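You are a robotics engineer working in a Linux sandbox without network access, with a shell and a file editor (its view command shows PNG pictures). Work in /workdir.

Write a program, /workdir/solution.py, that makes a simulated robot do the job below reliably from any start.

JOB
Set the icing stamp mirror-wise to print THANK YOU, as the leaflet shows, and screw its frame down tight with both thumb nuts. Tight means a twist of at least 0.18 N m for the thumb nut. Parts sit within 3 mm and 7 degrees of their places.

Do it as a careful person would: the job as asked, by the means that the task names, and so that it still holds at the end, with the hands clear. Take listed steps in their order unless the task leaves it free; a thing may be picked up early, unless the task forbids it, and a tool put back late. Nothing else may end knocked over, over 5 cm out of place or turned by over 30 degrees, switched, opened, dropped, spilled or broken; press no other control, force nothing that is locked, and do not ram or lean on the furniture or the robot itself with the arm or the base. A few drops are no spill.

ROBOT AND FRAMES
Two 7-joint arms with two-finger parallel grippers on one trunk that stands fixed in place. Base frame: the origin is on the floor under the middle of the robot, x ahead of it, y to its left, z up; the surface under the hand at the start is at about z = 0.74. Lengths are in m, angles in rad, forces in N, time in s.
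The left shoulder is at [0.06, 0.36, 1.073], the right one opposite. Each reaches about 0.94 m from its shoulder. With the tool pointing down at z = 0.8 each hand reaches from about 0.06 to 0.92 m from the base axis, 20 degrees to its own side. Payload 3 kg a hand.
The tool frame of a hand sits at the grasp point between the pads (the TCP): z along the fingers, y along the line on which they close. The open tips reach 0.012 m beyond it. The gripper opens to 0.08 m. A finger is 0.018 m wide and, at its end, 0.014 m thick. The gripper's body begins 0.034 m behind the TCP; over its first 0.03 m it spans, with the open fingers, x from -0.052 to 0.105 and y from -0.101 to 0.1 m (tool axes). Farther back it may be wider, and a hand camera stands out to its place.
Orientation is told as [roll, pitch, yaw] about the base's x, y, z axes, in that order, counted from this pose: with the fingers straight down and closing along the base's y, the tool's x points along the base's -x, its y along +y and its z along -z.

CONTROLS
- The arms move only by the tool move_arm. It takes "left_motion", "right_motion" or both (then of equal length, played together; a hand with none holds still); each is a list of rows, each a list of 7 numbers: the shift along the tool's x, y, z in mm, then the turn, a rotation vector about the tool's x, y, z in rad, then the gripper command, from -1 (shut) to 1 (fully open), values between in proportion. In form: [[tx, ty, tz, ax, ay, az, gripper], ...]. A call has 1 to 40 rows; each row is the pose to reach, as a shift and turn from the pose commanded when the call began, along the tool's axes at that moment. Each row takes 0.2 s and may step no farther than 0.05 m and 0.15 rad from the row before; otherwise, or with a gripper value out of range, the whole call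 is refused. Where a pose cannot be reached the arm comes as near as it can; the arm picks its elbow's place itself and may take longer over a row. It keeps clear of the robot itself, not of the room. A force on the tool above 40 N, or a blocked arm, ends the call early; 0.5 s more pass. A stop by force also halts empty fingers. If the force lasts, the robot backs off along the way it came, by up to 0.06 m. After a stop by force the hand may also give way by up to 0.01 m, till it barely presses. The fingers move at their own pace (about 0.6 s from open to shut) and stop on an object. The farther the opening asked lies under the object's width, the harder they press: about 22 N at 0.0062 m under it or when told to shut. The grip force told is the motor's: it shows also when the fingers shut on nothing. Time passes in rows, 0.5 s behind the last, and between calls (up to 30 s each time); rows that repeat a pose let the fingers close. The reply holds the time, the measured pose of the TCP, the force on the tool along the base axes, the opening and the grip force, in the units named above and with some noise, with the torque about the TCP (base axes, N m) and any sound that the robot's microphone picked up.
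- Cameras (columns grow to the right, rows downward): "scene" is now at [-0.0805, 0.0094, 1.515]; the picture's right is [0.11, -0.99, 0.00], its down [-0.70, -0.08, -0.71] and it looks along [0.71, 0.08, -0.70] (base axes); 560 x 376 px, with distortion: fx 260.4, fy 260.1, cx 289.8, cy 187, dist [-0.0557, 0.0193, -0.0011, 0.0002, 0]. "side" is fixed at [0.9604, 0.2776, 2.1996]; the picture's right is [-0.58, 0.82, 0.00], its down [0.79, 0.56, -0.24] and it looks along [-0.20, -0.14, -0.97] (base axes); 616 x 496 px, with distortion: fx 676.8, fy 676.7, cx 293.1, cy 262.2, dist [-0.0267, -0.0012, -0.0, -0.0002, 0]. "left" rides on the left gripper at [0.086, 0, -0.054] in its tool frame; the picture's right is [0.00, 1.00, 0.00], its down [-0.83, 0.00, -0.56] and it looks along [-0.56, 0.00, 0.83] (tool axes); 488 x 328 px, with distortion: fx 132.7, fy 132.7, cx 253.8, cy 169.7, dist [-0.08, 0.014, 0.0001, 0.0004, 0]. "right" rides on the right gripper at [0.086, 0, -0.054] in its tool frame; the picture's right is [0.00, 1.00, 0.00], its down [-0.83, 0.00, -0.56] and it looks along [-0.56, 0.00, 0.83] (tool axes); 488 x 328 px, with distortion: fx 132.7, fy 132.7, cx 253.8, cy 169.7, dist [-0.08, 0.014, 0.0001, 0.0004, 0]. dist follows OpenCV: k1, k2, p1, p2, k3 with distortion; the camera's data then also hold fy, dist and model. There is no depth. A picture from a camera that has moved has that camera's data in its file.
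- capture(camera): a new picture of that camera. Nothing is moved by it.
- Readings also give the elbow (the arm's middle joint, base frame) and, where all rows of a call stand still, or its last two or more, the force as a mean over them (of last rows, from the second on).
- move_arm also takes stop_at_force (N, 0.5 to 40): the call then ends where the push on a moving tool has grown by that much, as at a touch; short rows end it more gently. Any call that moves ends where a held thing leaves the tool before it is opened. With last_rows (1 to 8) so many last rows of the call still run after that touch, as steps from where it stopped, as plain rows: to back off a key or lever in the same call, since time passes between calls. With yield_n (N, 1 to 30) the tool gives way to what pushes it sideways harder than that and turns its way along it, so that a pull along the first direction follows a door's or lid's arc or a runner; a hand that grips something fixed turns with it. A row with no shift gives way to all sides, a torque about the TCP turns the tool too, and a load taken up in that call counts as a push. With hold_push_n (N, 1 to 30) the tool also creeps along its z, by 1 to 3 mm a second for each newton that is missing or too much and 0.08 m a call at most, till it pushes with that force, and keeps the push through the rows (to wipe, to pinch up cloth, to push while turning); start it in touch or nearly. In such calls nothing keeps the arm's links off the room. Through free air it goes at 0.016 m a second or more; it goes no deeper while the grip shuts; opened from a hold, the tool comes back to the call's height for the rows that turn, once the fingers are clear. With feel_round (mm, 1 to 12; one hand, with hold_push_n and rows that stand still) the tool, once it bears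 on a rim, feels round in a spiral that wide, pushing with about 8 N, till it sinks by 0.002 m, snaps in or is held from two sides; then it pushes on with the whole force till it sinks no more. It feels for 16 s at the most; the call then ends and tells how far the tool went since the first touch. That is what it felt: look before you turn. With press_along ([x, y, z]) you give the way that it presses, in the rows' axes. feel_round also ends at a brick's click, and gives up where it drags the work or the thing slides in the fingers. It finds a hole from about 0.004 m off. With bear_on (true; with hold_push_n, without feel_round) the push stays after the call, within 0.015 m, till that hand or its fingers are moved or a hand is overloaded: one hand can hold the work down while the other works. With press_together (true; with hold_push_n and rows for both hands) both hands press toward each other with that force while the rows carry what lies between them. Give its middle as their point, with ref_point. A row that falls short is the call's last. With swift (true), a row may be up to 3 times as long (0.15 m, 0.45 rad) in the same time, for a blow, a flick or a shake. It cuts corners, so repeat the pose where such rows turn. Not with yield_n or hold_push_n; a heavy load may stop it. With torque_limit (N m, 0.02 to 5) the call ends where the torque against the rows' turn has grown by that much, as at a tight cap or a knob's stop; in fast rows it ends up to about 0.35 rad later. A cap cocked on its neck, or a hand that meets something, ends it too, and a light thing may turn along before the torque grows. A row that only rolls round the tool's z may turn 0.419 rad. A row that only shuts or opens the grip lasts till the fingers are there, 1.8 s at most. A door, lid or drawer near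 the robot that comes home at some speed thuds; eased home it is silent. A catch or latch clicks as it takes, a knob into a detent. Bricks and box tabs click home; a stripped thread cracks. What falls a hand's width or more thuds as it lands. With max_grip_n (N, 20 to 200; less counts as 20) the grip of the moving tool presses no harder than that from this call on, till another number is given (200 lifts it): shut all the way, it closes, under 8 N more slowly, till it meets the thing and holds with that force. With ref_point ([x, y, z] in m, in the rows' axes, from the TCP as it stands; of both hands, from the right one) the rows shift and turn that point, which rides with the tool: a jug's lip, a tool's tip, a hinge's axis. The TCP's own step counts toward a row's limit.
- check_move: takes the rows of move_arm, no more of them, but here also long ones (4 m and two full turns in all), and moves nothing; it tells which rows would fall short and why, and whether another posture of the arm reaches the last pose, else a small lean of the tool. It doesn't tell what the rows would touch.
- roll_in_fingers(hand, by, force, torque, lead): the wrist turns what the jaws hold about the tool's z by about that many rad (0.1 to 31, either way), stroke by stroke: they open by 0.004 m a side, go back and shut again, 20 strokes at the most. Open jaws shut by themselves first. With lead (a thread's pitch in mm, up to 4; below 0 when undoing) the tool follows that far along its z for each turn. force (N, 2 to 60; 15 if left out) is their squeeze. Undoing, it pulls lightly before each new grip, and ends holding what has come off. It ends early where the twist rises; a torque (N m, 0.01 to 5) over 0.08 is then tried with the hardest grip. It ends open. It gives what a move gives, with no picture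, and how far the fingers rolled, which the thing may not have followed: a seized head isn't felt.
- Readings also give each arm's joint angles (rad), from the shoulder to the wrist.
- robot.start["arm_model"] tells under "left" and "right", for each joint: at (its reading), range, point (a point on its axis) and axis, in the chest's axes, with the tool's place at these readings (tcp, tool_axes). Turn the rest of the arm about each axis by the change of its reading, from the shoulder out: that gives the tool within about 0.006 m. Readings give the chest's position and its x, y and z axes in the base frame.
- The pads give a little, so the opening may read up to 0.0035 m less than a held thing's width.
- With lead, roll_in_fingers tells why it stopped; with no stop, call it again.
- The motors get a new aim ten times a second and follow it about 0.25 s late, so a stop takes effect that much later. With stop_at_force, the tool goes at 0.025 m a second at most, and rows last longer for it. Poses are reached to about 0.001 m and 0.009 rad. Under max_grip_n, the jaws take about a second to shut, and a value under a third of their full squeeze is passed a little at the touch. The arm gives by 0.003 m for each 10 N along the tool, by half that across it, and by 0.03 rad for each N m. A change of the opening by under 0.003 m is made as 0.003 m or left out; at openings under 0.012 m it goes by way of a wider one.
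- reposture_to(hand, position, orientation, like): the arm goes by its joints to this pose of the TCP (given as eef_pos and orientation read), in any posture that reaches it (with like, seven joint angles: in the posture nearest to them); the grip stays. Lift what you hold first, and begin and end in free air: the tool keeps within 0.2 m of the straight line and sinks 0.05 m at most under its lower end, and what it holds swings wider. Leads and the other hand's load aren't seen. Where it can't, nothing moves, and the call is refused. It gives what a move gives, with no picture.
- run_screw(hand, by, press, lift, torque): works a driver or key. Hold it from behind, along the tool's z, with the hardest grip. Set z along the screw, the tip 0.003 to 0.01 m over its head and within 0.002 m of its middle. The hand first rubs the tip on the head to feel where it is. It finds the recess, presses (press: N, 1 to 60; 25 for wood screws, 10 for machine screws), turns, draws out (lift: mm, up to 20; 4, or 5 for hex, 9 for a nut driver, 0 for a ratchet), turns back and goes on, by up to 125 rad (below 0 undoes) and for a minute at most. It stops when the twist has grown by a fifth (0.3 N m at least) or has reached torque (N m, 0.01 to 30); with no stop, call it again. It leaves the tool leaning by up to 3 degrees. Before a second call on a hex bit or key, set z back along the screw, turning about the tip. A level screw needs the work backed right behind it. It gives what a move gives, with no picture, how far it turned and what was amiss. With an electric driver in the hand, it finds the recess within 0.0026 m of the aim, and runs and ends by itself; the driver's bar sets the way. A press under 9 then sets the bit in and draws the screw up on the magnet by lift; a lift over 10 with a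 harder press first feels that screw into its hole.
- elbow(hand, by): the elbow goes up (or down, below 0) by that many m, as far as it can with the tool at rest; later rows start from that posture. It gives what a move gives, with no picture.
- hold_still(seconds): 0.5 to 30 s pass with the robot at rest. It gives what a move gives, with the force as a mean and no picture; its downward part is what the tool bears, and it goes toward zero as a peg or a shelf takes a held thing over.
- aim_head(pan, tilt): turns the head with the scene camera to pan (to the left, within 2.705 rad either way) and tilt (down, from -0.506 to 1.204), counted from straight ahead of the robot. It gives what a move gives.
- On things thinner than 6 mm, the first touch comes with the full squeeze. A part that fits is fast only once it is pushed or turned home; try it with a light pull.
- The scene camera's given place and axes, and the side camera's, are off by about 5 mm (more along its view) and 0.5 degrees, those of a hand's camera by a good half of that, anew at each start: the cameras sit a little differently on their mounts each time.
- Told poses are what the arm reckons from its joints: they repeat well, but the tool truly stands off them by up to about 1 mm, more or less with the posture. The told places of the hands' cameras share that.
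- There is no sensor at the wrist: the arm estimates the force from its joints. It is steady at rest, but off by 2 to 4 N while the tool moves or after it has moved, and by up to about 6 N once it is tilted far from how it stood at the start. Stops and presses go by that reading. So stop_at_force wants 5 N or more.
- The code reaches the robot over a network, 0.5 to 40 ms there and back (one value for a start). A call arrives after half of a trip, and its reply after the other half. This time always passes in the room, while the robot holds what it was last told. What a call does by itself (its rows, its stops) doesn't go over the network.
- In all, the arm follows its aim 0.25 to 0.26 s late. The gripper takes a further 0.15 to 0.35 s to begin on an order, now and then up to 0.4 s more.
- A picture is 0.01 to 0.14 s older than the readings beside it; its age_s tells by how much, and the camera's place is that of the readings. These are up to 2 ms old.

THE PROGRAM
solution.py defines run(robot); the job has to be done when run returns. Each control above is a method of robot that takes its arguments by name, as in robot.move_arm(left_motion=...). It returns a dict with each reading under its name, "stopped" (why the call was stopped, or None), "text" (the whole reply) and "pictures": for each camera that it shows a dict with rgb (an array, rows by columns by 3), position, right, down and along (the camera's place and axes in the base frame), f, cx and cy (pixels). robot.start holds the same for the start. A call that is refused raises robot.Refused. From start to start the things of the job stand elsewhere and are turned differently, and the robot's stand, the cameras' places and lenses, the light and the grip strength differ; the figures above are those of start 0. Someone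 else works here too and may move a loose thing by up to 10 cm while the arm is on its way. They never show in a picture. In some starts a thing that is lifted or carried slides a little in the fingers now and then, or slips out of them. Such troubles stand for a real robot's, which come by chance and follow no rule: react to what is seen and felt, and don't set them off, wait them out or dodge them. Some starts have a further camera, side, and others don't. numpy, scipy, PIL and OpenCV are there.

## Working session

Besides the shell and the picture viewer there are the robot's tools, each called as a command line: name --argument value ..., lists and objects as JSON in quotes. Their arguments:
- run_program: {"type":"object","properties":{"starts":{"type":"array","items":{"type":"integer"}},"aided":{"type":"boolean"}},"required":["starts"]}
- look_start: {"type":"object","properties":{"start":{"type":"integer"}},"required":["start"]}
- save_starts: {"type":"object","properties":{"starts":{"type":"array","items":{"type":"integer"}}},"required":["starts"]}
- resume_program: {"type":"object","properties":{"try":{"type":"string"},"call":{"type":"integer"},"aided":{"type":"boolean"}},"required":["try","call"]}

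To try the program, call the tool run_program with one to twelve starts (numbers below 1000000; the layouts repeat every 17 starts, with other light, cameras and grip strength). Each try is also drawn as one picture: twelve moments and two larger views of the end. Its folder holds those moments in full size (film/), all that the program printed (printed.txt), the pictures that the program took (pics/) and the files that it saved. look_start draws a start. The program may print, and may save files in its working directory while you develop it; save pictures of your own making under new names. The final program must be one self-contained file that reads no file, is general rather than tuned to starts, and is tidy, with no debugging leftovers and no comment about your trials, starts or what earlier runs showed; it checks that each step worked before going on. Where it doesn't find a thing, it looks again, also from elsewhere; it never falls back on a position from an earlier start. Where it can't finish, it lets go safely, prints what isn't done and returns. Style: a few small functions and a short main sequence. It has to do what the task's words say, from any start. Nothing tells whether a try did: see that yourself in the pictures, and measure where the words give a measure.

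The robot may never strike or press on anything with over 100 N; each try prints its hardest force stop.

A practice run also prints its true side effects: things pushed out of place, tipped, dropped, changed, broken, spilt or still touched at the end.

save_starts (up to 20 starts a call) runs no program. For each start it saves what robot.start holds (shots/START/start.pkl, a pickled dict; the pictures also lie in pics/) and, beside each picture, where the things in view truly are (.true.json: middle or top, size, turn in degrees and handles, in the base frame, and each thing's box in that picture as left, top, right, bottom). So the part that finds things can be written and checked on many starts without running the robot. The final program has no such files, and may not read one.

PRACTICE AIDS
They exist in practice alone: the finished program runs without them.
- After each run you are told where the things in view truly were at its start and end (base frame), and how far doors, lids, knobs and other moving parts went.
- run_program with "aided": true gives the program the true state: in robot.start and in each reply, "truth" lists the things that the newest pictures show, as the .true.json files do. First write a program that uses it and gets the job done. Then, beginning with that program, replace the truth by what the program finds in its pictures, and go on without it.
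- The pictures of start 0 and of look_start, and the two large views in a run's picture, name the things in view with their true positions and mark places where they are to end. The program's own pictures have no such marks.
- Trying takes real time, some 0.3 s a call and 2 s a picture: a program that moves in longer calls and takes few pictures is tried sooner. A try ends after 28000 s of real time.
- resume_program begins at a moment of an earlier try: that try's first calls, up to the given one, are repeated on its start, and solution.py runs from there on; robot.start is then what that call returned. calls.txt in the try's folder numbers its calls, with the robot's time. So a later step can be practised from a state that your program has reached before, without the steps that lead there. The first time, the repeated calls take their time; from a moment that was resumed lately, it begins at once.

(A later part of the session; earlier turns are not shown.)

```bash
cd /workdir && cat src/d_move.py src/e_plan.py
```

```text
# ---------------------------------------------------------------- moving

CRUISE = 0.835  # With the grasp point this high, a hand and its load clear everything on the table.

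# A shut hand in its tool frame.
FINGER = [box((-9.5, 9.5), (0, 14.5), (-8, 12.3)), box((-9.5, 9.5), (0, 27), (-40, -8))]
FINGERS = FINGER + placed(pose(rotation=spin(np.pi)), FINGER)
PALM = [box((-35, 35), (-102, 102), (-70, -34)), box((-54, -35), (-60, 60), (-80, -44))]
CAMERA = [box((35, 106), (-40, 40), (-85, -49))]
HAND_CORNERS = corners_of(FINGERS + PALM + CAMERA)


class Trouble(Exception):
    """A step did not work out."""


def tool(position, yaw=0.0, lean=(0, 0, 0)):
    return pose(position, rot(lean) @ spin(yaw) @ DOWN)


def lean_and_yaw(T):
    lean = swing(-UP, T[:3, 2])
    return lean, heading(rot(-lean) @ T[:3, :3] @ DOWN)


def raised(T, height=CRUISE):
    """Tool poses, lifted to where the whole hand is clear of the things on the table."""
    lowest = carry(T, HAND_CORNERS)[..., 2].min(-1)
    lift = np.maximum(np.maximum(height - T[..., 2, 3], 0.806 - lowest), 0)
    return moved(T, np.multiply.outer(lift, UP))


class Arm:
    """One arm with its gripper and camera."""

    def __init__(self, robot, name):
        self.robot, self.name, self.side = robot, name, 1 if name == "left" else -1
        self.readings = robot.start
        self.shoulder = np.add(robot.start["chest position"], robot.start["arm_model"][name]["point"][1])
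        self.eye = carry(inverse(self.at), robot.start["pictures"][name]["position"])
        self.home = tool([0.42, 0.4 * self.side, 1.08])
        self.aim, self.opening, self.mount = self.at, 0.08, np.zeros(6)

    def read(self, what):
        return self.readings[f"{self.name}_{what}"]

    @property
    def at(self):
        return pose(self.read("eef_pos"), Rotation.from_euler("xyz", self.read("orientation")).as_matrix() @ DOWN)

    def posture(self, T):
        """The wrist's centre and the last joint's angle at tool poses."""
        x, z = T[..., :3, 0], T[..., :3, 2]
        flange = T[..., :3, 3] - 0.207 * z
        offset = unit(np.cross(np.cross(z, flange - self.shoulder), z))
        roll = self.side * np.arctan2((z * np.cross(offset, x)).sum(-1), -(offset * x).sum(-1))
        return flange - 0.088 * offset, wrap(roll + np.pi / 4) - np.pi / 4

    def overreach(self, T):
        return np.maximum(np.linalg.norm(self.posture(T)[0] - self.shoulder, axis=-1) - 0.715, 0)

    def strain(self, T):
        """How far, in about mm, tool poses lie beyond what the arm can do."""
        wrist, roll = self.posture(T)
        twisted = abs(roll + np.pi / 4) - 2.74 + 0.3 * np.hypot(T[..., 0, 2], T[..., 1, 2])
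        return (self.overreach(T) + np.maximum(0.865 - wrist[..., 2], 0)) / MM + 100 * np.maximum(twisted, 0)

    def path(self, T):
        """Even steps to a pose, turning the way that the last joint allows."""
        (lean, yaw), (end_lean, end_yaw) = lean_and_yaw(self.aim), lean_and_yaw(T)
        joint = self.read("joint angles")[6]
        roll = self.side * (self.posture(T)[1] - joint - wrap(self.posture(self.aim)[1] - joint))
        turn, shift = roll + wrap(end_yaw - yaw - roll), T[:3, 3] - self.aim[:3, 3]
        count = 1 + int(max(np.linalg.norm(shift) / 0.035, np.hypot(np.linalg.norm(end_lean - lean), turn) / 0.125))
        share = np.arange(1, count + 1)[:, None] / count
        return tool(self.aim[:3, 3] + share * shift, yaw + share[:, 0] * turn, lean + share * (end_lean - lean))

    def play(self, poses, **options):
        """Moves through poses and tells whether it got to the last."""
        for first in range(0, len(poses), 22):
            steps = inverse(self.aim) @ poses[first:first + 22]
            rows = np.c_[steps[:, :3, 3] / MM, rotvec(steps[:, :3, :3]), np.full(len(steps), self.opening / 0.04 - 1)]
            self.readings = self.robot.move_arm(**{f"{self.name}_motion": rows.tolist()}, **options)
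            self.aim = self.aim @ steps[-1]
            if self.readings["stopped"] or apart(self.aim, self.at) > 0.008:
                self.aim = self.at
                return False
        return True

    def go(self, T, **options):
        return self.play(self.path(T), **options)

    def grip(self, opening):
        self.opening = opening
        self.play(self.aim[None])

    def rise(self):
        if self.aim[2, 3] < CRUISE - 0.015 and not self.go(raised(self.aim)):
            raise Trouble(f"the {self.name} hand was stopped as it rose: {self.readings['stopped']}")

    def mind_elbow(self):
        """Raises an elbow that has drifted to one side, where it would come near the walls."""
        across = unit(np.cross(UP, self.posture(self.at)[0] - self.shoulder))
        if abs(across @ (self.read("elbow") - self.shoulder)) > 0.04:
            self.readings = self.robot.elbow(hand=self.name, by=0.3)

    def travel(self, T):
        """Rises, goes across to a pose in free air and comes to rest there."""
        self.rise()
        poses = raised(self.path(T), 0)
        inward = unit((self.shoulder - poses[:, :3, 3]) * [1, 1, 0])
        poses[:-1, :3, 3] += (inward * self.overreach(poses)[:, None])[:-1]
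        for leg in np.array_split(np.concatenate([poses, poses[[-1, -1]]]), 1 + len(poses) // 14):
            self.mind_elbow()
            if not self.play(leg):
                raise Trouble(f"the {self.name} hand did not get to its place: {self.readings['stopped']}")
        if apart(self.aim, self.at) > 2 * MM:
            self.settle(poses[-1], 2 * MM)

    def settle(self, T, tolerance=0.35 * MM):
        """Goes the short way to a pose and makes up for the arm's small misses."""
        self.go(T)
        for _ in range(3):
            if apart(T, self.at) > tolerance:
                self.aim = self.at
                self.go(T)

    def park(self):
        if apart(self.aim, self.home) > 0.02:
            self.travel(self.home)

    def look(self):
        picture = self.robot.capture(camera=self.name)["pictures"][self.name]
        fingers = [Box(moved(T, [0, np.sign(T[1, 3]) * self.read("width") / 2, 0]), half) for T, half in FINGERS]
        return View(picture, carry(self.at, self.eye), self.mount, placed(self.at, fingers + PALM))

    def look_at(self, point, yaw, beyond, height):
        """A view from about the pose that has the grasp point a little beyond a point."""
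        turn, ease = (grid.ravel() for grid in np.meshgrid(np.arange(-2, 3) * 0.25, np.arange(20)))
        spots = [*point[:2], height] + beyond * spin(yaw + turn)[:, :, 0]
        outward = unit((spots - self.shoulder) * [1, 1, 0]) * ease[:, None]
        poses = raised(tool(spots - 0.004 * outward, yaw + turn, 0.03 * np.cross(outward, UP)), 0)
        self.opening = 0.08
        self.travel(poses[np.argmin(10 * self.strain(poses) + ease + 20 * abs(turn))])
        return self.look()

    def look_round(self, point, stations, height):
        """Views of a point from several sides, each given by its turn from the arm's direction and the way beyond."""
        radial = np.arctan2(*(point - self.shoulder)[1::-1])
        nearer = self.read("joint angles")[6] > -1.5
        return [self.look_at(point, radial - self.side * turn, beyond, height)
                for turn, beyond in (stations if nearer else stations[::-1])]


# ---------------------------------------------------------------- planning a pick and a place

class Relief:
    """The height of everything on the table, with a small margin, as a map."""
    CELL, MARGIN = 1.5 * MM, 1.8 * MM
    GRID = plane((0.3, 1.15), (-0.75, 0.75), 2.0, CELL)

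    def __init__(self, boxes):
        self.height = np.full(self.GRID.shape[:2], TABLE + self.MARGIN)
        for solid in boxes:
            window = tuple(slice(max(cells.min() - 3, 0), cells.max() + 4) for cells in self.cells(corners_of([solid])))
            enter, leave = crossing(solid, self.GRID[window], -UP, self.MARGIN)
            self.height[window] = np.maximum(self.height[window], np.where(enter < leave, 2.0 - enter, 0))

    def cells(self, points):
        return tuple(np.clip(np.int32((points[..., k] - self.GRID[0, 0, k]) / self.CELL + 0.5), 0, size - 1)
                     for k, size in enumerate(self.GRID.shape[:2]))

    def clash(self, tools, openings):
        """The cost of how deep hands at these poses reach into something."""
        points = np.float32(HAND_POINTS + np.multiply.outer(openings, HAND_SPREAD))
        points = carry(np.float32(tools), points)
        depth = np.maximum((self.height[self.cells(points)] - points[..., 2]).max(-1), 0) / MM
        return 2 * depth + 0.5 * depth ** 2

    def free_spots(self):
        """Points on the board, and how much room there is round each."""
        bare = abs(self.height - BOARD_TOP - self.MARGIN) < MM
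        room = cv2.distanceTransform(np.uint8(bare), cv2.DIST_L2, 5)[::8, ::8] * self.CELL
        return self.GRID[::8, ::8][room > 0.018] * [1, 1, 0] + BOARD_TOP * UP, room[room > 0.018]


def skin(solid, spacing):
    """Points on the faces of a box."""
    T, half = solid
    points = np.array(list(itertools.product(*(np.linspace(-1, 1, 2 + int(2 * size / spacing)) for size in half))))
    return carry(T, points[abs(points).max(1) == 1] * half)


FINGER_SKINS = [skin(solid, spacing) for solid, spacing in zip(FINGERS, (5 * MM, 9 * MM) * 2)]
HAND_POINTS = np.concatenate(FINGER_SKINS + [skin(solid, 17 * MM) for solid in PALM + CAMERA])
HAND_SPREAD = np.zeros_like(HAND_POINTS)
HAND_SPREAD[:sum(map(len, FINGER_SKINS)), 1] = np.repeat([0.5, 0.5, -0.5, -0.5], list(map(len, FINGER_SKINS)))
PAD = np.array(list(itertools.product(np.linspace(-9, 9, 5), [0], np.linspace(-12, 12, 7)))) * MM
LEANS = np.radians(np.arange(-32, 49, 8))  # About the closing line; the camera goes up with them.

# How a small thing is handled: how far beyond the grasp point its middle lies when it is fitted, its widths
# along its axes, and the faces on which it can lie, each with the regrasps that it then still takes.
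Handling = namedtuple("Handling", "depth widths faces regrasps")
TILE_HANDLING = Handling(10 * MM, np.array([20, 20, 23.5]) * MM,
                         np.array([UP, (1, 0, 0), (-1, 0, 0), (0, 0.98, -0.19), (0, -0.98, -0.19), -UP]), np.r_[0, 1, 1, 1, 1, 2])
NUT_HANDLING = Handling(9 * MM, np.array([26.8, 26.8, 11]) * MM, np.array([UP, -UP]), np.r_[0, 0])

Grasps = namedtuple("Grasps", "tool held opening width cost")
Plan = namedtuple("Plan", "cost arm grasp release")


class Thing:
    """A loose tile or nut as it was last seen."""

    def __init__(self, merit, kind, T):
        self.merit, self.kind, self.pose = merit, kind, T

    @property
    def handling(self):
        return NUT_HANDLING if self.kind == "nut" else TILE_HANDLING

    @property
    def fitting_holds(self):
        """The two poses in the tool frame in which it can be fitted."""
        return pose(self.handling.depth * UP, DOWN @ spin([0, np.pi]))


def squared(thing, yaw):
    """How pads that close at a yaw square a thing up: by what angle, to what attitude, and along which of its axes."""
    closing, axes = spin(yaw)[:, 1], thing.pose[:3, :3]
    if thing.kind == "nut":
        z = axes[:, 2] * np.copysign(1, axes[2, 2])
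        x = unit(np.cross(closing, z) + 1e-9)
        axes = np.c_[x, np.cross(z, x), z]
    k = np.argmax(abs(closing @ axes))
    turn = swing(axes[:, k] * np.sign(closing @ axes[:, k]), closing)
    return np.linalg.norm(turn), rot(turn) @ axes, k


def grasps_of(thing, relief):
    """The ways of taking a thing from above with the closing line level, each with its cost."""
    T, handling = thing.pose, thing.handling
    level = T[:3, np.argmin(abs(T[2, :2]))] if thing.kind != "nut" or tilt(T) < 0.1 else np.cross(T[:3, 2], UP)
    lean, depth, shift, spare = (grid.ravel() for grid in np.meshgrid(
        LEANS, handling.depth + np.arange(-6, 7, 3) * MM, np.array([-5, 0, 5]) * MM, np.array([8, 13, 19]) * MM))
    found = []
    for yaw in np.arctan2(level[1], level[0]) + np.arange(32) * np.pi / 16:
        skew, axes, k = squared(thing, yaw)
        if skew > 0.5:
            continue
        tools = tool(T[:3, 3], yaw, np.outer(lean, spin(yaw)[:, 1])) @ pose(np.c_[shift, 0 * shift, -depth])
        held = inverse(tools) @ pose(T[:3, 3], axes)
        pad = carry(inverse(held), PAD)
        touch = (abs(pad) < handling.widths / 2).all(-1).mean(-1)
        on_flange = (thing.kind != "nut" and k == 1) * (pad[..., 2].min(-1) < -5 * MM)
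        opening = handling.widths[k] + spare
        cost = 25 * skew ** 2 + abs(lean) + 3 * (k == 2) + 15 * on_flange - 0.1 * spare / MM + 2
        cost += 6 * (1 - touch) + 150 * np.maximum(0.17 - touch, 0) + relief.clash(tools, opening)
        found.append((tools, held, opening, np.full(len(cost), handling.widths[k]), cost))
    grasps = Grasps(*map(np.concatenate, zip(*found)))
    return Grasps(*(column[grasps.cost < grasps.cost.min() + 60] for column in grasps))


def fitting_strain(arm, held, goals):
    return np.min([arm.strain(goal @ inverse(held)) for goal in goals], axis=0)


def plan_fitting(thing, grasps, goals, arms):
    """The best way of taking a thing straight to its place."""
    fits = np.min([abs(grasps.held - held).max((1, 2)) for held in thing.fitting_holds], axis=0) < 1e-4
    costs = np.array([grasps.cost + 1e3 * ~fits + 10 * (arm.strain(grasps.tool) + fitting_strain(arm, grasps.held, goals))
                      + 0.5 * rank for rank, arm in enumerate(arms)])
    a, g = np.unravel_index(costs.argmin(), costs.shape)
    return Plan(costs[a, g], arms[a], Grasps(*(column[g] for column in grasps)), None)


def best_spot(thing, relief, arm, release, grasp, goals, fitters):
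    """Where on the board to let go of a thing, so that it is easily taken to its place from there."""
    spots, room = relief.free_spots()
    index, yaw = (grid.ravel() for grid in np.meshgrid(np.arange(len(spots)), np.arange(16) * np.pi / 8))
    stands, lying = pose(spots[index], spin(yaw)), release @ grasp.held
    upright = stands @ pose(lying[2, 3] * UP, rot(swing(lying[:3, 2], UP)) @ lying[:3, :3])
    onward = np.min([fitter.strain(upright @ inverse(held)) + fitting_strain(fitter, held, goals)
                     + 0.1 * np.linalg.norm(spots[index] - fitter.shoulder, axis=1)
                     for fitter in fitters for held in thing.fitting_holds], axis=0)
    tools = stands @ moved(release, -lying[:3, 3] * [1, 1, 0])
    cost = 10 * arm.strain(tools) + onward + 0.02 * (np.maximum(0.05 - room[index], 0) / MM) ** 2
    short = np.argsort(cost + np.random.uniform(0, 3, len(cost)))[:1200]
    cost = cost[short] + relief.clash(tools[short], np.full(len(short), grasp.width + 16 * MM))
    return cost.min(), tools[short[cost.argmin()]]


def plan_regrasp(thing, grasps, relief, goals, arms, fitters):
    """The best way of putting a thing down on the board, turned toward upright and in easy reach."""
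    best = Plan(np.inf, None, None, None)
    choices = []
    for lean, (rank, arm) in itertools.product(LEANS, enumerate(arms)):
        release = tool([0, 0, 0], 0, [0, lean, 0])
        lying = release @ grasps.held
        angles = np.arccos(np.clip(lying[:, 2, :3] @ thing.handling.faces.T, -1, 1))
        landing = (15 * thing.handling.regrasps + 8 * angles + 200 * np.maximum(angles - 0.56, 0)).min(1)
        foot = -carry(lying, corners_of(SHAPES[thing.kind].boxes))[..., 2].min(1)
        height = np.maximum(foot, 2.2 * MM - carry(release, HAND_CORNERS)[:, 2].min())
        cost = grasps.cost + 10 * arm.strain(grasps.tool) + landing + abs(lean) + (height - foot) / MM + 0.5 * rank + 12
        g = cost.argmin()
        choices.append((cost[g], arm, Grasps(*(column[g] for column in grasps)), moved(release, height[g] * UP)))
    for cost, arm, grasp, release in sorted(choices, key=lambda choice: choice[0]):
        if cost < best.cost:
            extra, release = best_spot(thing, relief, arm, release, grasp, goals, fitters)
            best = min(best, Plan(cost + extra, arm, grasp, release), key=lambda plan: plan.cost)
    return best
```

```bash
cd /workdir && cat src/f_scene.py
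```

```text
# ---------------------------------------------------------------- keeping track of the table

LOOSE_COUNT = 12
SURE, LIKELY, POSSIBLE, FAINT = 0.75, 0.55, 0.4, 0.25  # Merits of a fit.
SURVEY = [(-0.18, 0.1, 0), (-0.18, 0.3, 0), (-0.04, 0.3, 0), (-0.04, 0.1, 0),
          (0.07, 0.1, np.pi), (0.07, 0.3, np.pi), (0.18, 0.3, np.pi), (0.18, 0.1, np.pi)]
CLOSE_UPS = [(0, 0.015), (2.1, 0.015), (np.pi, 0.08), (4.2, 0.015)]
ROUND_SLAB = [(-np.pi / 2, 0.04), (0, 0.03), (np.pi / 2, 0.04), (np.pi, 0.05)]
FRAME_SEAT = pose(2.9 * MM * UP)
PLATE = box((-108, 108), (-52, 52), (-2.5, 0))


class Scene:
    """The arms, and where everything was last seen."""

    def __init__(self, robot):
        self.arms = [Arm(robot, "left"), Arm(robot, "right")]
        self.board = self.block = self.frame = self.frame_rest = None
        self.loose, self.fitted, self.framed = [], [], False

    def use(self, arm):
        """Clears the table for one arm, which then comes first in the list."""
        self.arms.sort(key=lambda other: other is not arm)
        self.arms[1].park()
        return arm

    def arm_on(self, side):
        return max(self.arms, key=lambda arm: arm.side * side)

    def fitted_boxes(self):
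        return [solid for kind, seat in self.fitted for solid in placed(self.block @ seat, SHAPES[kind].boxes)]

    def boxes(self, without=None):
        boxes = placed(self.block, BLOCK_BOXES) + placed(self.frame, [PLATE, *LIPS]) + self.fitted_boxes()
        return boxes + [solid for thing in self.loose if thing is not without
                        for solid in placed(thing.pose, SHAPES[thing.kind].boxes)]

    def boxes_round(self, point, without=None):
        return [solid for solid in self.boxes(without)
                if np.linalg.norm(solid.pose[:3, 3] - point) < 0.05 + solid.half.max()]

    def relief(self, thing, without=None):
        """The table, with room kept for the leaflet that slopes up behind the board, and for the walls."""
        behind = max(0.2, carry(inverse(self.board), thing.pose[:3, 3])[1] + 0.024)
        leaflet = self.board @ pose([0, behind, TABLE - BOARD_TOP], rot([np.radians(52), 0, 0]))
        walls = [box((x - 50, x + 50), (-400, 400), (0, 400)) for x in (-600, 600)]
        return Relief(self.boxes(without) + placed(self.board, BOARD.boxes + walls) + placed(self.frame_rest, [PLATE])
                      + placed(self.block, [PLATE]) + placed(leaflet, [box((-600, 600), (10, 400), (-10, 0))]))

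    def ground(self, point):
        """About the height on which something rests at a point."""
        for slab in (self.frame, self.block, self.frame_rest):
            if (abs(carry(inverse(slab), point)[:2]) < PLATE.half[:2]).all():
                return slab[2, 3]
        return (TABLE + BOARD_TOP) / 2

    def locate_block(self, views):
        if self.framed:
            self.frame = locate(views, FRAME, self.frame, self.fitted_boxes())
            self.block = self.frame @ inverse(FRAME_SEAT)
        else:
            self.block = locate(views, BLOCK, self.block, self.fitted_boxes())

    def known(self, point, without=None):
        places = [thing.pose for thing in self.loose if thing is not without] + [self.block @ seat for _, seat in self.fitted]
        return any(np.linalg.norm((T[:3, 3] - point)[:2]) < 0.016 for T in places)


def locate(views, shape, T, others=(), slack=FLAT):
    """The pose of the board, the block or the frame, which has to be near the one given."""
    T = refine(views, shape, T, slack, others, radii=(8, 5, 3, 2, 1.5))
    if agreement(views, shape, T[None]).item() < 0.3:
        raise Trouble("a part of the stamp is not where it was seen")
    return T


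def overview(scene, shift):
    """Finds the board, the block and the frame from high up."""
    views = [scene.use(arm).look_at([0.58 - shift, (0.15 - shift) * arm.side], 0, 0, 1.02) for arm in list(scene.arms)]
    scene.board = locate(views, BOARD, spot_slab(views, BLUE, (0.3, 0.165), BOARD_TOP))
    if scene.framed:
        scene.frame = spot_slab(views, STEEL, PLATE.half[:2], BLOCK_TOP + FRAME_SEAT[2, 3])
    else:
        scene.block = spot_slab(views, TEAL, (0.108, 0.049), BLOCK_TOP)
        scene.frame = scene.frame_rest = locate(views, FRAME, spot_slab(views, STEEL, PLATE.half[:2], FRAME_TOP))
    scene.locate_block(views)


def calibrate(scene, arm):
    """Measures how the camera sits on a hand, from views of the block from all sides."""
    views = scene.use(arm).look_round(scene.block[:3, 3], ROUND_SLAB, CRUISE)
    arm.mount += mount_error(views, [locate([view], BLOCK, locate([view], BLOCK, scene.block, slack=FREE), slack=FREE) for view in views])
    scene.locate_block(views)


def settled(views, merit, kind, T, others):
    """A fit, made exact by knowing that a thing which is nearly level stands flat on the board or the table."""
    if kind == "nut" and T[2, 2] < 0:
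        T = T @ pose(rotation=DOWN)
    if tilt(T) < 0.22:
        half = 5.5 * MM if kind == "nut" else 10 * MM
        foot = T[2, 3] - half
        level = min((TABLE, BOARD_TOP), key=lambda z: abs(z - foot)) if foot < BOARD_TOP + 6 * MM else foot
        T = refine(views, SHAPES[kind], pose([*T[:2, 3], level + half], spin(heading(T))), FLAT, others, radii=(2, 1.5))
    return Thing(merit, kind, T)


def notice(scene, views):
    """Looks in the views for the tiles and nuts that are missing."""
    for spot in sorted(busy_spots(views), key=lambda spot: scene.ground(spot) > BOARD_TOP):
        if sum(thing.merit > LIKELY for thing in scene.loose) + len(scene.fitted) >= LOOSE_COUNT:
            break
        centre = np.r_[spot[:2], scene.ground(spot) + 11 * MM]
        close = best_views(views, centre, 4)
        if len(close) > 1 and not scene.known(centre):
            others = scene.boxes_round(centre)
            thing = settled(close, *recognise(close, centre, WIDE, others), others)
            if thing.merit > FAINT and not scene.known(thing.pose[:3, 3]):
                scene.loose.append(thing)


def survey(scene, shift):
    """Looks over the whole table from near by, and takes stock of the tiles and nuts."""
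    views = [scene.use(arm).look_at(scene.board[:2, 3] + [x + shift, (y + shift) * arm.side], yaw, 0.086, 0.875)
             for arm in list(scene.arms) for x, y, yaw in SURVEY]
    scene.board = locate(views, BOARD, scene.board)
    if not scene.framed:
        scene.frame = scene.frame_rest = locate(views, FRAME, scene.frame)
    closes = [best_views(views, thing.pose[:3, 3], 4) for thing in scene.loose]
    scene.loose = [thing for thing, close in zip(scene.loose, closes)
                   if close and best_fit(close, [(0, thing.kind, thing.pose)], 1, ())[0] > LIKELY]
    notice(scene, views)


def examine(scene, arm, thing):
    """Looks at a thing from several sides. Gives what is there now, if anything."""
    centre = thing.pose[:3, 3]
    views = scene.use(arm).look_round(centre, CLOSE_UPS[:4 if thing.kind == "tile" else 3], max(0.825, centre[2] + 0.055))
    scene.loose.remove(thing)
    others = scene.boxes_round(centre)
    fit = recognise(views, centre, NEAR, others)
    if fit[0] < LIKELY:
        fit = max(fit, recognise(views, centre, WIDE, others), key=lambda fit: fit[0])
    thing = settled(views, *fit, others)
    if thing.merit > POSSIBLE and not scene.known(thing.pose[:3, 3]):
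        scene.loose.append(thing)
        return thing
    notice(scene, views)
    return None


def find(scene, kind, goals):
    """A loose thing of a kind, just examined, or else a tipped tile that may turn out to be it."""
    def handiness(arm):
        reach = np.linalg.norm(thing.pose[:3, 3] - arm.shoulder)
        return 200 * max(reach - 0.84, 0) + min(fitting_strain(arm, thing.fitting_holds, goals).min(), 2) + reach

    def promising(thing):
        return thing.kind == kind or (thing.kind == "tile" and kind != "nut")

    for shift in (0, 0.04, -0.04):
        tried = []
        while options := [thing for thing in scene.loose if thing not in tried and (promising(thing) or thing.merit < SURE or shift)]:
            thing = max(options, key=lambda thing: (thing.kind == kind, promising(thing), thing.merit))
            thing = examine(scene, min(scene.arms, key=handiness), thing)
            if thing and promising(thing):
                return thing
            tried.append(thing)
            if not thing and not any(other.kind == kind for other in scene.loose) or len(tried) > 2 * LOOSE_COUNT:
                break
        overview(scene, shift)
        survey(scene, shift)
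    raise Trouble(f"the {kind} was not found")
```

```bash
cd /workdir && cat src/g_job.py; cat z_dev.py src/z_dev.py 2>/dev/null
```

```text
# ---------------------------------------------------------------- the job

# The rows as the leaflet shows them, from the robot's left: the far one first.
TYPE = [(glyph, pose([PITCH * (k - 2) * MM, ROW * row * MM, 5.4 * MM]))
        for row, glyphs in ((1, "K N A H T"), (-1, "heart U O Y heart")) for k, glyph in enumerate(glyphs.split())]
NUDGES = np.array([(0, 0), (1, 0), (-1, 0), (0, 1), (0, -1)]) * 1.3 * MM


def seats_of(kind, seat):
    """A seat on the block, and its half turn if the thing looks the same that way round."""
    return [seat, seat @ pose(rotation=spin(np.pi))][:2 if kind in ("H", "N", "O") else 1]


def take(arm, grasp):
    """Grips a thing and gives its pose in the tool frame."""
    arm.opening = grasp.opening
    arm.travel(raised(grasp.tool))
    if not arm.go(grasp.tool, stop_at_force=12) and apart(arm.at, grasp.tool) > 4 * MM:
        raise Trouble("the fingers met something on their way down")
    arm.settle(grasp.tool, MM)
    arm.grip(0)
    if arm.read("width") < grasp.width / 2:
        raise Trouble("the fingers shut on nothing")
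    arm.look()
    return moved(grasp.held, carry(inverse(arm.at), grasp.tool[:3, 3]) * [1, 0, 1])


def holding(arm):
    return arm.opening == 0 and arm.read("width") > 1.5 * MM


def put_down(arm, thing, held, release):
    """Lets go of a thing on the board and notes how it will lie."""
    arm.travel(raised(release))
    arm.go(moved(release, 0.5 * MM * UP), stop_at_force=8)
    T, faces = arm.at @ held, thing.handling.faces
    face = T[:3, :3] @ faces[np.argmax(faces @ T[2, :3])]
    thing.pose = pose([*T[:2, 3], BOARD_TOP + 0.009], rot(swing(face, UP)) @ T[:3, :3])
    arm.grip(arm.read("width") + 16 * MM)
    arm.rise()


def fit(scene, arm, thing, held, seats):
    """Lowers the thing in the hand into its seat on the block and lets go."""
    seat = min(seats, key=lambda seat: arm.strain(scene.block @ seat @ inverse(held)))
    arm.travel(raised(scene.block @ seat @ inverse(held)))
    view = arm.look()
    view.blinds += placed(arm.at @ held, SHAPES[thing.kind].boxes)
    scene.locate_block([view])
    goal = scene.block @ seat @ inverse(held)
    for nudge in NUDGES:
        aim = goal @ pose([*nudge, 0])
        if not arm.go(moved(aim, 8 * MM * UP), stop_at_force=10):
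            break
        arm.settle(moved(aim, 8 * MM * UP))
        arm.go(moved(aim, -0.5 * MM * UP), stop_at_force=12)
        if holding(arm) and arm.at[2, 3] < goal[2, 3] + 2 * MM:
            thing.pose = scene.block @ seat
            arm.grip(arm.read("width") + 8 * MM)
            return arm.rise()
    raise Trouble(f"the {thing.kind} did not go into its place")


def seated(scene, thing, seats):
    return any(apart(thing.pose, scene.block @ seat) < 2 * MM and tilt(thing.pose) < 0.1 and (
        thing.kind == "nut" or abs(wrap(heading(thing.pose) - heading(scene.block @ seat))) < 0.1) for seat in seats)


def looks_like(views, kind, T):
    return (yellowness(views, T) if kind == "nut" else likeness(views, kind, T)) > 0.5


def check_seat(scene, arm, thing, seats):
    """Looks at a thing that was just let go of in its seat."""
    view = arm.look()
    scene.locate_block([view])
    others = scene.boxes_round(thing.pose[:3, 3], thing)
    thing.pose = refine([view], SHAPES[thing.kind], thing.pose, FLAT, others)
    return looks_like([view], thing.kind, thing.pose) and seated(scene, thing, seats)


def let_go(arm):
    """Frees a hand. What it holds is first lowered till it rests."""
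    if holding(arm):
        arm.go(pose([*arm.aim[:2, 3], TABLE + 0.016], arm.aim[:3, :3]), stop_at_force=8)
    arm.grip(max(arm.opening, arm.read("width") + 10 * MM, 0.03))
    arm.rise()


def handle(scene, thing, kind, seats, fitters):
    """Takes a thing to its seat if one grasp will do, else to a better place. Tells whether it is seated."""
    goals = [scene.block @ seat for seat in seats]
    grasps, relief = grasps_of(thing, scene.relief(thing)), scene.relief(thing, without=thing)
    plan = plan_fitting(thing, grasps, goals, [arm for arm in scene.arms if arm in fitters])
    if thing.kind != kind or plan.cost > 15:
        regrasp = plan_regrasp(thing, grasps, relief, goals, scene.arms, fitters)
        plan = regrasp if thing.kind != kind or regrasp.cost < plan.cost else plan
    if plan.cost > 200:
        raise Trouble(f"the {kind} lies where it cannot be gripped")
    arm = scene.use(plan.arm)
    held = take(arm, plan.grasp)
    try:
        if plan.release is not None:
            put_down(arm, thing, held, plan.release)
            return False
        fit(scene, arm, thing, held, seats)
    except Trouble:
        thing.pose = pose([*arm.at[:2, 3], scene.ground(arm.at[:3, 3]) + 0.011])
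        if holding(arm):
            grasp = Grasps(*(np.array([column]) for column in plan.grasp._replace(held=held)))
            put_down(arm, thing, held, plan_regrasp(thing, grasp, relief, goals, [arm], fitters).release)
        raise
    return check_seat(scene, arm, thing, seats)


def bring(scene, kind, seat, fitters):
    """Gets a tile or a nut into its seat on the block, with as many looks and regrasps as it takes."""
    seats, troubles = seats_of(kind, seat), []
    for _ in range(16):
        try:
            thing = find(scene, kind, [scene.block @ seat for seat in seats])
            if (thing.kind == kind and seated(scene, thing, seats)) or handle(scene, thing, kind, seats, fitters):
                scene.loose.remove(thing)
                scene.fitted.append((kind, seat))
                return
        except Trouble as trouble:
            troubles.append(trouble)
            let_go(scene.arms[0])
            if len(troubles) % 3 == 0:
                overview(scene, 0)
                survey(scene, 0.02)
    raise Trouble(str(troubles[-1]) if troubles else f"the {kind} could not be turned upright")


def draw_block_near(scene):
    """Slides the block toward the robot till every pocket is in reach of an upright hand."""
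    def strain(block):
        holds = Thing(0, "tile", None).fitting_holds
        return max(min(fitting_strain(arm, holds, [block @ seat]).min() for arm in scene.arms) for _, seat in TYPE)

    for _ in range(3):
        if strain(scene.block @ pose([0, 3 * MM, 0])) == 0:
            return
        gap = -carry(inverse(scene.block) @ scene.frame, CORNERS * PLATE.half)[:, 1].max() - 0.052
        ways = np.arange(0, max(min(gap - 0.006, 0.04), MM), MM)
        way = min(ways, key=lambda way: strain(scene.block @ pose([0, 8 * MM - way, 0])))
        if way < 2 * MM:
            return
        arm = scene.use(scene.arm_on(scene.block[1, 3]))
        hook = tool([0, -ROW * MM, 9.3 * MM], np.pi / 2)
        arm.opening = 0.0775
        arm.travel(raised(scene.block @ hook))
        scene.locate_block([arm.look()])
        if arm.go(scene.block @ hook, stop_at_force=8):
            arm.go(scene.block @ moved(hook, [0, -way - 4 * MM, 0]), stop_at_force=15)
            scene.block = pose([*(arm.at @ inverse(moved(hook, [0, -4 * MM, 0])))[:2, 3], BLOCK_TOP], scene.block[:3, :3])
            arm.go(scene.block @ hook)
        arm.rise()
        scene.locate_block([arm.look()])


def check_type(scene, arm):
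    """Looks at every tile on the block, and forgets those that are not as the leaflet shows them."""
    views = scene.use(arm).look_round(scene.block[:3, 3], [(0, 0.0), (np.pi / 2, 0.04)], CRUISE)
    scene.locate_block(views)
    scene.fitted = [(kind, seat) for kind, seat in scene.fitted if looks_like(views, kind, scene.block @ seat)]


def set_type(scene):
    """Fills the far row and then the near row."""
    for _ in range(3):
        for glyph, seat in TYPE:
            if not any(seat is filled for _, filled in scene.fitted):
                bring(scene, glyph, seat, list(scene.arms))
        check_type(scene, scene.arms[0])
        if len(scene.fitted) == len(TYPE):
            return
    raise Trouble("the tiles do not stay in their pockets")


def frame_seated(scene):
    return apart(scene.frame, scene.block @ FRAME_SEAT) < 4 * MM and tilt(scene.frame) < 0.035


def lay_frame(scene):
    """Takes the frame by its near lip and lays it over the tiles and the studs."""
    arm = scene.use(scene.arm_on(scene.block[1, 3]))
    lip = tool([0, -50.5 * MM, 13 * MM], np.pi / 2 * (1 - arm.side))
    arm.opening = 14 * MM
    arm.travel(raised(scene.block @ FRAME_SEAT @ lip))
    scene.locate_block([arm.look()])
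    arm.travel(raised(scene.frame @ lip))
    scene.frame = locate([arm.look()], FRAME, scene.frame)
    held = take(arm, Grasps(scene.frame @ lip, inverse(lip), 14 * MM, 3 * MM, 0))
    arm.travel(raised(scene.block @ FRAME_SEAT @ lip))
    for nudge in NUDGES:
        scene.frame = locate([arm.look()], FRAME, arm.at @ held, slack=FREE)
        held = inverse(arm.at) @ scene.frame
        goal = scene.block @ FRAME_SEAT @ pose([*nudge, 0]) @ inverse(held)
        arm.settle(moved(goal, 24 * MM * UP))
        arm.go(goal, stop_at_force=8)
        scene.frame = locate([arm.look()], FRAME, arm.at @ held, slack=FREE)
        if frame_seated(scene):
            break
        arm.rise()
    arm.grip(7.5 * MM)
    arm.rise()
    scene.frame = locate([arm.look()], FRAME, scene.frame, slack=FREE)
    if not frame_seated(scene):
        raise Trouble("the frame does not lie flat on the block")
    scene.frame, scene.framed = pose([*scene.frame[:2, 3], BLOCK_TOP], spin(heading(scene.frame))) @ FRAME_SEAT, True


def stud_of(arm):
    """Where a nut rests on the stud at an arm's end of the block, before it is turned."""
    return pose([-arm.side * STUD * MM, 0, 14.8 * MM], spin(np.pi / 2))


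def hold_block(scene, arm):
    """Bears down on the frame with shut fingers, so that the block cannot turn."""
    spot = scene.block @ tool([-arm.side * 95 * MM, -34 * MM, 18.5 * MM], np.pi / 2 * (1 - arm.side))
    arm.opening = 0
    arm.travel(raised(spot))
    arm.go(spot, stop_at_force=8)
    arm.play(np.array([arm.aim] * 5), hold_push_n=12, bear_on=True)
    arm.aim = arm.at


def prepare(scene):
    overview(scene, 0)
    for arm in list(scene.arms):
        calibrate(scene, arm)
    draw_block_near(scene)
    survey(scene, 0)


def run(robot):
    scene = Scene(robot)
    prepare(scene)
    set_type(scene)
    lay_frame(scene)
    for arm in scene.arms:
        arm.park()


# ================================================================ development only
import pickle, time, traceback, functools
np.set_printoptions(suppress=True, linewidth=220, precision=2)
_log = open('log.txt', 'w'); _S = {'truth': {}, 'views': [], 'tag': '', 'calls': 0, 't': 0}
def log(*a): print('[%d %.0fs]' % (_S['calls'], _S['t']), *a, file=_log, flush=True)
def fmt(T): return '(%.1f %.1f %.1f yaw %.1f tilt %.1f)' % (*(T[:3, 3] * 1e3), np.degrees(heading(T)), np.degrees(tilt(T)))
def ftool(T):
    l, y = lean_and_yaw(T); return '(%.1f %.1f %.1f yaw %.1f lean %.0f)' % (*(T[:3, 3] * 1e3), np.degrees(y), np.degrees(l @ spin(y)[:, 1]))
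def true_near(p, word=''):
    L = [t for t in _S.get('last', []) if (word in t['name'] if word else 'tile' in t['name'] or 'nut' in t['name'])]
    if not L: return ''
    t = min(L, key=lambda t: np.linalg.norm(np.array(t['centre']) - p))
    return 'TRUE %s d=%s yaw %s tilt %s' % (t['name'], ((np.array(t['centre']) - p) * 1e3).round(1), t['yaw'], t['tilt'])
class Proxy:
    def __init__(s, robot): s._r = robot; s.start = robot.start; s.Refused = robot.Refused
    def __getattr__(s, name):
        f = getattr(s._r, name)
        def g(**kw):
            r = f(**kw); _S['calls'] += 1; _S['t'] = r.get('t', _S['t'])
            if name == 'capture' and 'truth' in r: _S['last'] = r['truth']
            if 'left_elbow' in r:
                _S['el'] = max(_S.get('el', 0), r['left_elbow'][1]); _S['er'] = min(_S.get('er', 0), r['right_elbow'][1]); _S['ne'] = _S.get('ne', 0) + (name == 'elbow')
            extra = [l for l in r.get('text', '').split('\n') if not l.startswith(('left', 'right', 'chest', 'head', 't:'))]
            if name != 'capture' and (r.get('stopped') or extra): log('   ', name, extra)
            return r
        return g
def hook(owner, name, before=None, after=None):
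    get = (lambda: globals()[name]) if owner is None else (lambda: getattr(owner, name))
    try: f = get()
    except (KeyError, AttributeError): return
    @functools.wraps(f)
    def g(*a, **k):
        if before: before(*a, **k)
        try: r = f(*a, **k)
        except Trouble as e:
            if not getattr(e, 'told', 0): log('TROUBLE in', name, e); e.told = 1
            raise
        if after: after(r, *a, **k)
        return r
    globals().__setitem__(name, g) if owner is None else setattr(owner, name, g)
def tag(t): _S['tag'] = t
def keep_view(v, arm):
    if arm.opening == 0 and _S.get('last'):
        t = min(_S['last'], key=lambda t: np.linalg.norm(np.array(t.get('centre', (9, 9, 9))) - arm.at[:3, 3]))
        log('  in hand', t['name'], carry(inverse(arm.at), t['centre']) * 1e3, 'yaw', t['yaw'], 'tilt', t['tilt'], 'w', arm.read('width'))
    _S['views'].append(dict(rgb=np.uint8(v.rgb), told=v.told, focus=v.focus, centre=v.centre, lens=v.lens, mount=arm.mount, blinds=[tuple(b) for b in v.blinds],
                            tag=_S['tag'], hand=arm.name, at=arm.at, width=arm.read('width'), truth=_S.get('last'), call=_S['calls']))
def state(scene, note):
    pickle.dump(dict(board=scene.board, block=scene.block, frame=scene.frame, frame_rest=scene.frame_rest, fitted=list(scene.fitted), framed=scene.framed,
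                     loose=[(t.merit, t.kind, t.pose) for t in scene.loose], arms=[(a.name, a.mount, a.opening, a.aim, a.eye) for a in scene.arms]), open('state_%d.pkl' % _S['calls'], 'wb'))
    log('STATE', note)
def restore(robot, path):
    d = pickle.loads(path); pics = robot.start.setdefault('pictures', {})
    for h in ('left', 'right'):
        pics.setdefault(h, {'position': np.zeros(3)})
    robot.start.setdefault('arm_model', {h: {'point': [None, [0.06, y, 0]]} for h, y in (('left', .36), ('right', -.36))})
    if 'left_eef_pos' not in robot.start: robot.start.update(robot.hold_still(seconds=0.5), pictures=pics)
    scene = Scene(robot)
    for k in ('board', 'block', 'frame', 'frame_rest', 'fitted', 'framed'): setattr(scene, k, d[k])
    scene.loose = [Thing(*t) for t in d['loose']]; A = {a.name: a for a in scene.arms}; scene.arms = [A[a[0]] for a in d['arms']]
    for a, (_, m, o, aim, eye) in zip(scene.arms, d['arms']): a.mount, a.opening, a.aim, a.eye = m, o, aim, eye
    return scene
def show(t): return '%s %.2f %s' % (t.kind, t.merit, fmt(t.pose)) if t else 'nothing'
hook(Arm, 'look', after=keep_view)
hook(Arm, 'travel'); hook(Arm, 'rise')
hook(None, 'overview', lambda *a: tag('overview'), lambda r, s, *a: log('overview', fmt(s.board), fmt(s.block), fmt(s.frame)))
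hook(None, 'calibrate', lambda *a: tag('calibrate'), lambda r, s, arm: log('mount', arm.name, arm.mount * 1e3, fmt(s.block), true_near(s.block[:3, 3], 'block')))
hook(None, 'draw_block_near', lambda *a: tag('draw'), lambda r, s: log('drawn', fmt(s.block), true_near(s.block[:3, 3], 'block')))
hook(None, 'survey', lambda *a: (tag('survey'), log('survey')))
hook(None, 'notice', after=lambda r, s, v: log('loose', ' '.join('%s:%.2f(%.0f,%.0f)' % (t.kind, t.merit, *t.pose[:2, 3] * 1e3) for t in s.loose)))
hook(None, 'examine', lambda s, arm, t: tag('examine ' + t.kind), lambda r, s, arm, t: log('examine', arm.name, t.kind, '->', show(r), true_near((r or t).pose[:3, 3])))
hook(None, 'plan_fitting', after=lambda r, *a: r.cost > 8 and log(' fitting cost %.1f' % r.cost))
hook(None, 'plan_regrasp', after=lambda r, *a: log(' regrasp cost %.1f' % r.cost, r.arm.name, ftool(r.release)))
hook(None, 'take', lambda arm, g: tag('take') or log(' take', arm.name, ftool(g.tool), 'open %.0f cost %.1f' % (g.opening * 1e3, g.cost)), lambda r, arm, g: log(' held', r[:3, 3] * 1e3, 'width', arm.read('width'), arm.read('gripper_force')))
hook(None, 'fit', lambda s, arm, t, *a: tag('fit ' + t.kind))
hook(None, 'check_seat', lambda s, arm, t, *a: tag('check ' + t.kind), lambda r, s, arm, t, seats: log(' check', r, fmt(inverse(s.block) @ t.pose), true_near(t.pose[:3, 3])))
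hook(None, 'bring', lambda s, k, *a: state(s, 'bring ' + k))
hook(None, 'looks_like', after=lambda r, v, k, T: log('   looks', k, '%.2f' % (yellowness(v, T) if k == 'nut' else likeness(v, k, T))))
hook(None, 'check_type', lambda *a: tag('type'))
hook(None, 'lay_frame', lambda s: (state(s, 'frame'), tag('frame')))
hook(None, 'frame_seated', after=lambda r, s: log(' frame', r, fmt(inverse(s.block @ FRAME_SEAT) @ s.frame), true_near(s.frame[:3, 3], 'stamp frame')))
def truth(word): return ' '.join('%s %s yaw %s tilt %s;' % (t['name'], t['centre'], t['yaw'], t['tilt']) for t in _S.get('last', []) if word in t['name'])
hook(None, 'find'); hook(None, 'handle'); hook(None, 'put_down')
hook(None, 'locate', after=lambda r, v, shape, T, *a, **k: _S['tag'].split()[0] not in ('calibrate',) and log('  locate', [n for n in ('BOARD', 'BLOCK', 'FRAME') if globals()[n] is shape][0], len(v), '%.2f' % agreement(v, shape, r[None]).item(), 'moved', (r[:3, 3] - T[:3, 3]) * 1e3, '%.2f' % np.degrees(heading(r) - heading(T))))
def _go(r, arm, T, **k):
    if k and (not r or _S['tag'].split()[0] in ('fit', 'draw', 'frame', 'screw')): log('  go', r, ftool(T), 'err', (arm.at[:3, 3] - T[:3, 3]) * 1e3, 'F', arm.read('contact_force'))
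hook(Arm, 'go', after=_go)
_run = run
def run(robot):
    t0 = time.time()
    try: globals().get('experiment', _run)(Proxy(robot))
    except Exception: log(traceback.format_exc()); print(traceback.format_exc()[-600:])
    log('END real %.0f cpu %.0f pictures %d' % (time.time() - t0, time.process_time(), len(_S['views'])), 'elbows', _S.get('el'), _S.get('er'), _S.get('ne'))
    for v in _S['views']: v['rgb'] = cv2.imencode('.png', v['rgb'])[1]
    pickle.dump(_S['views'], open('views.pkl', 'wb'))
```

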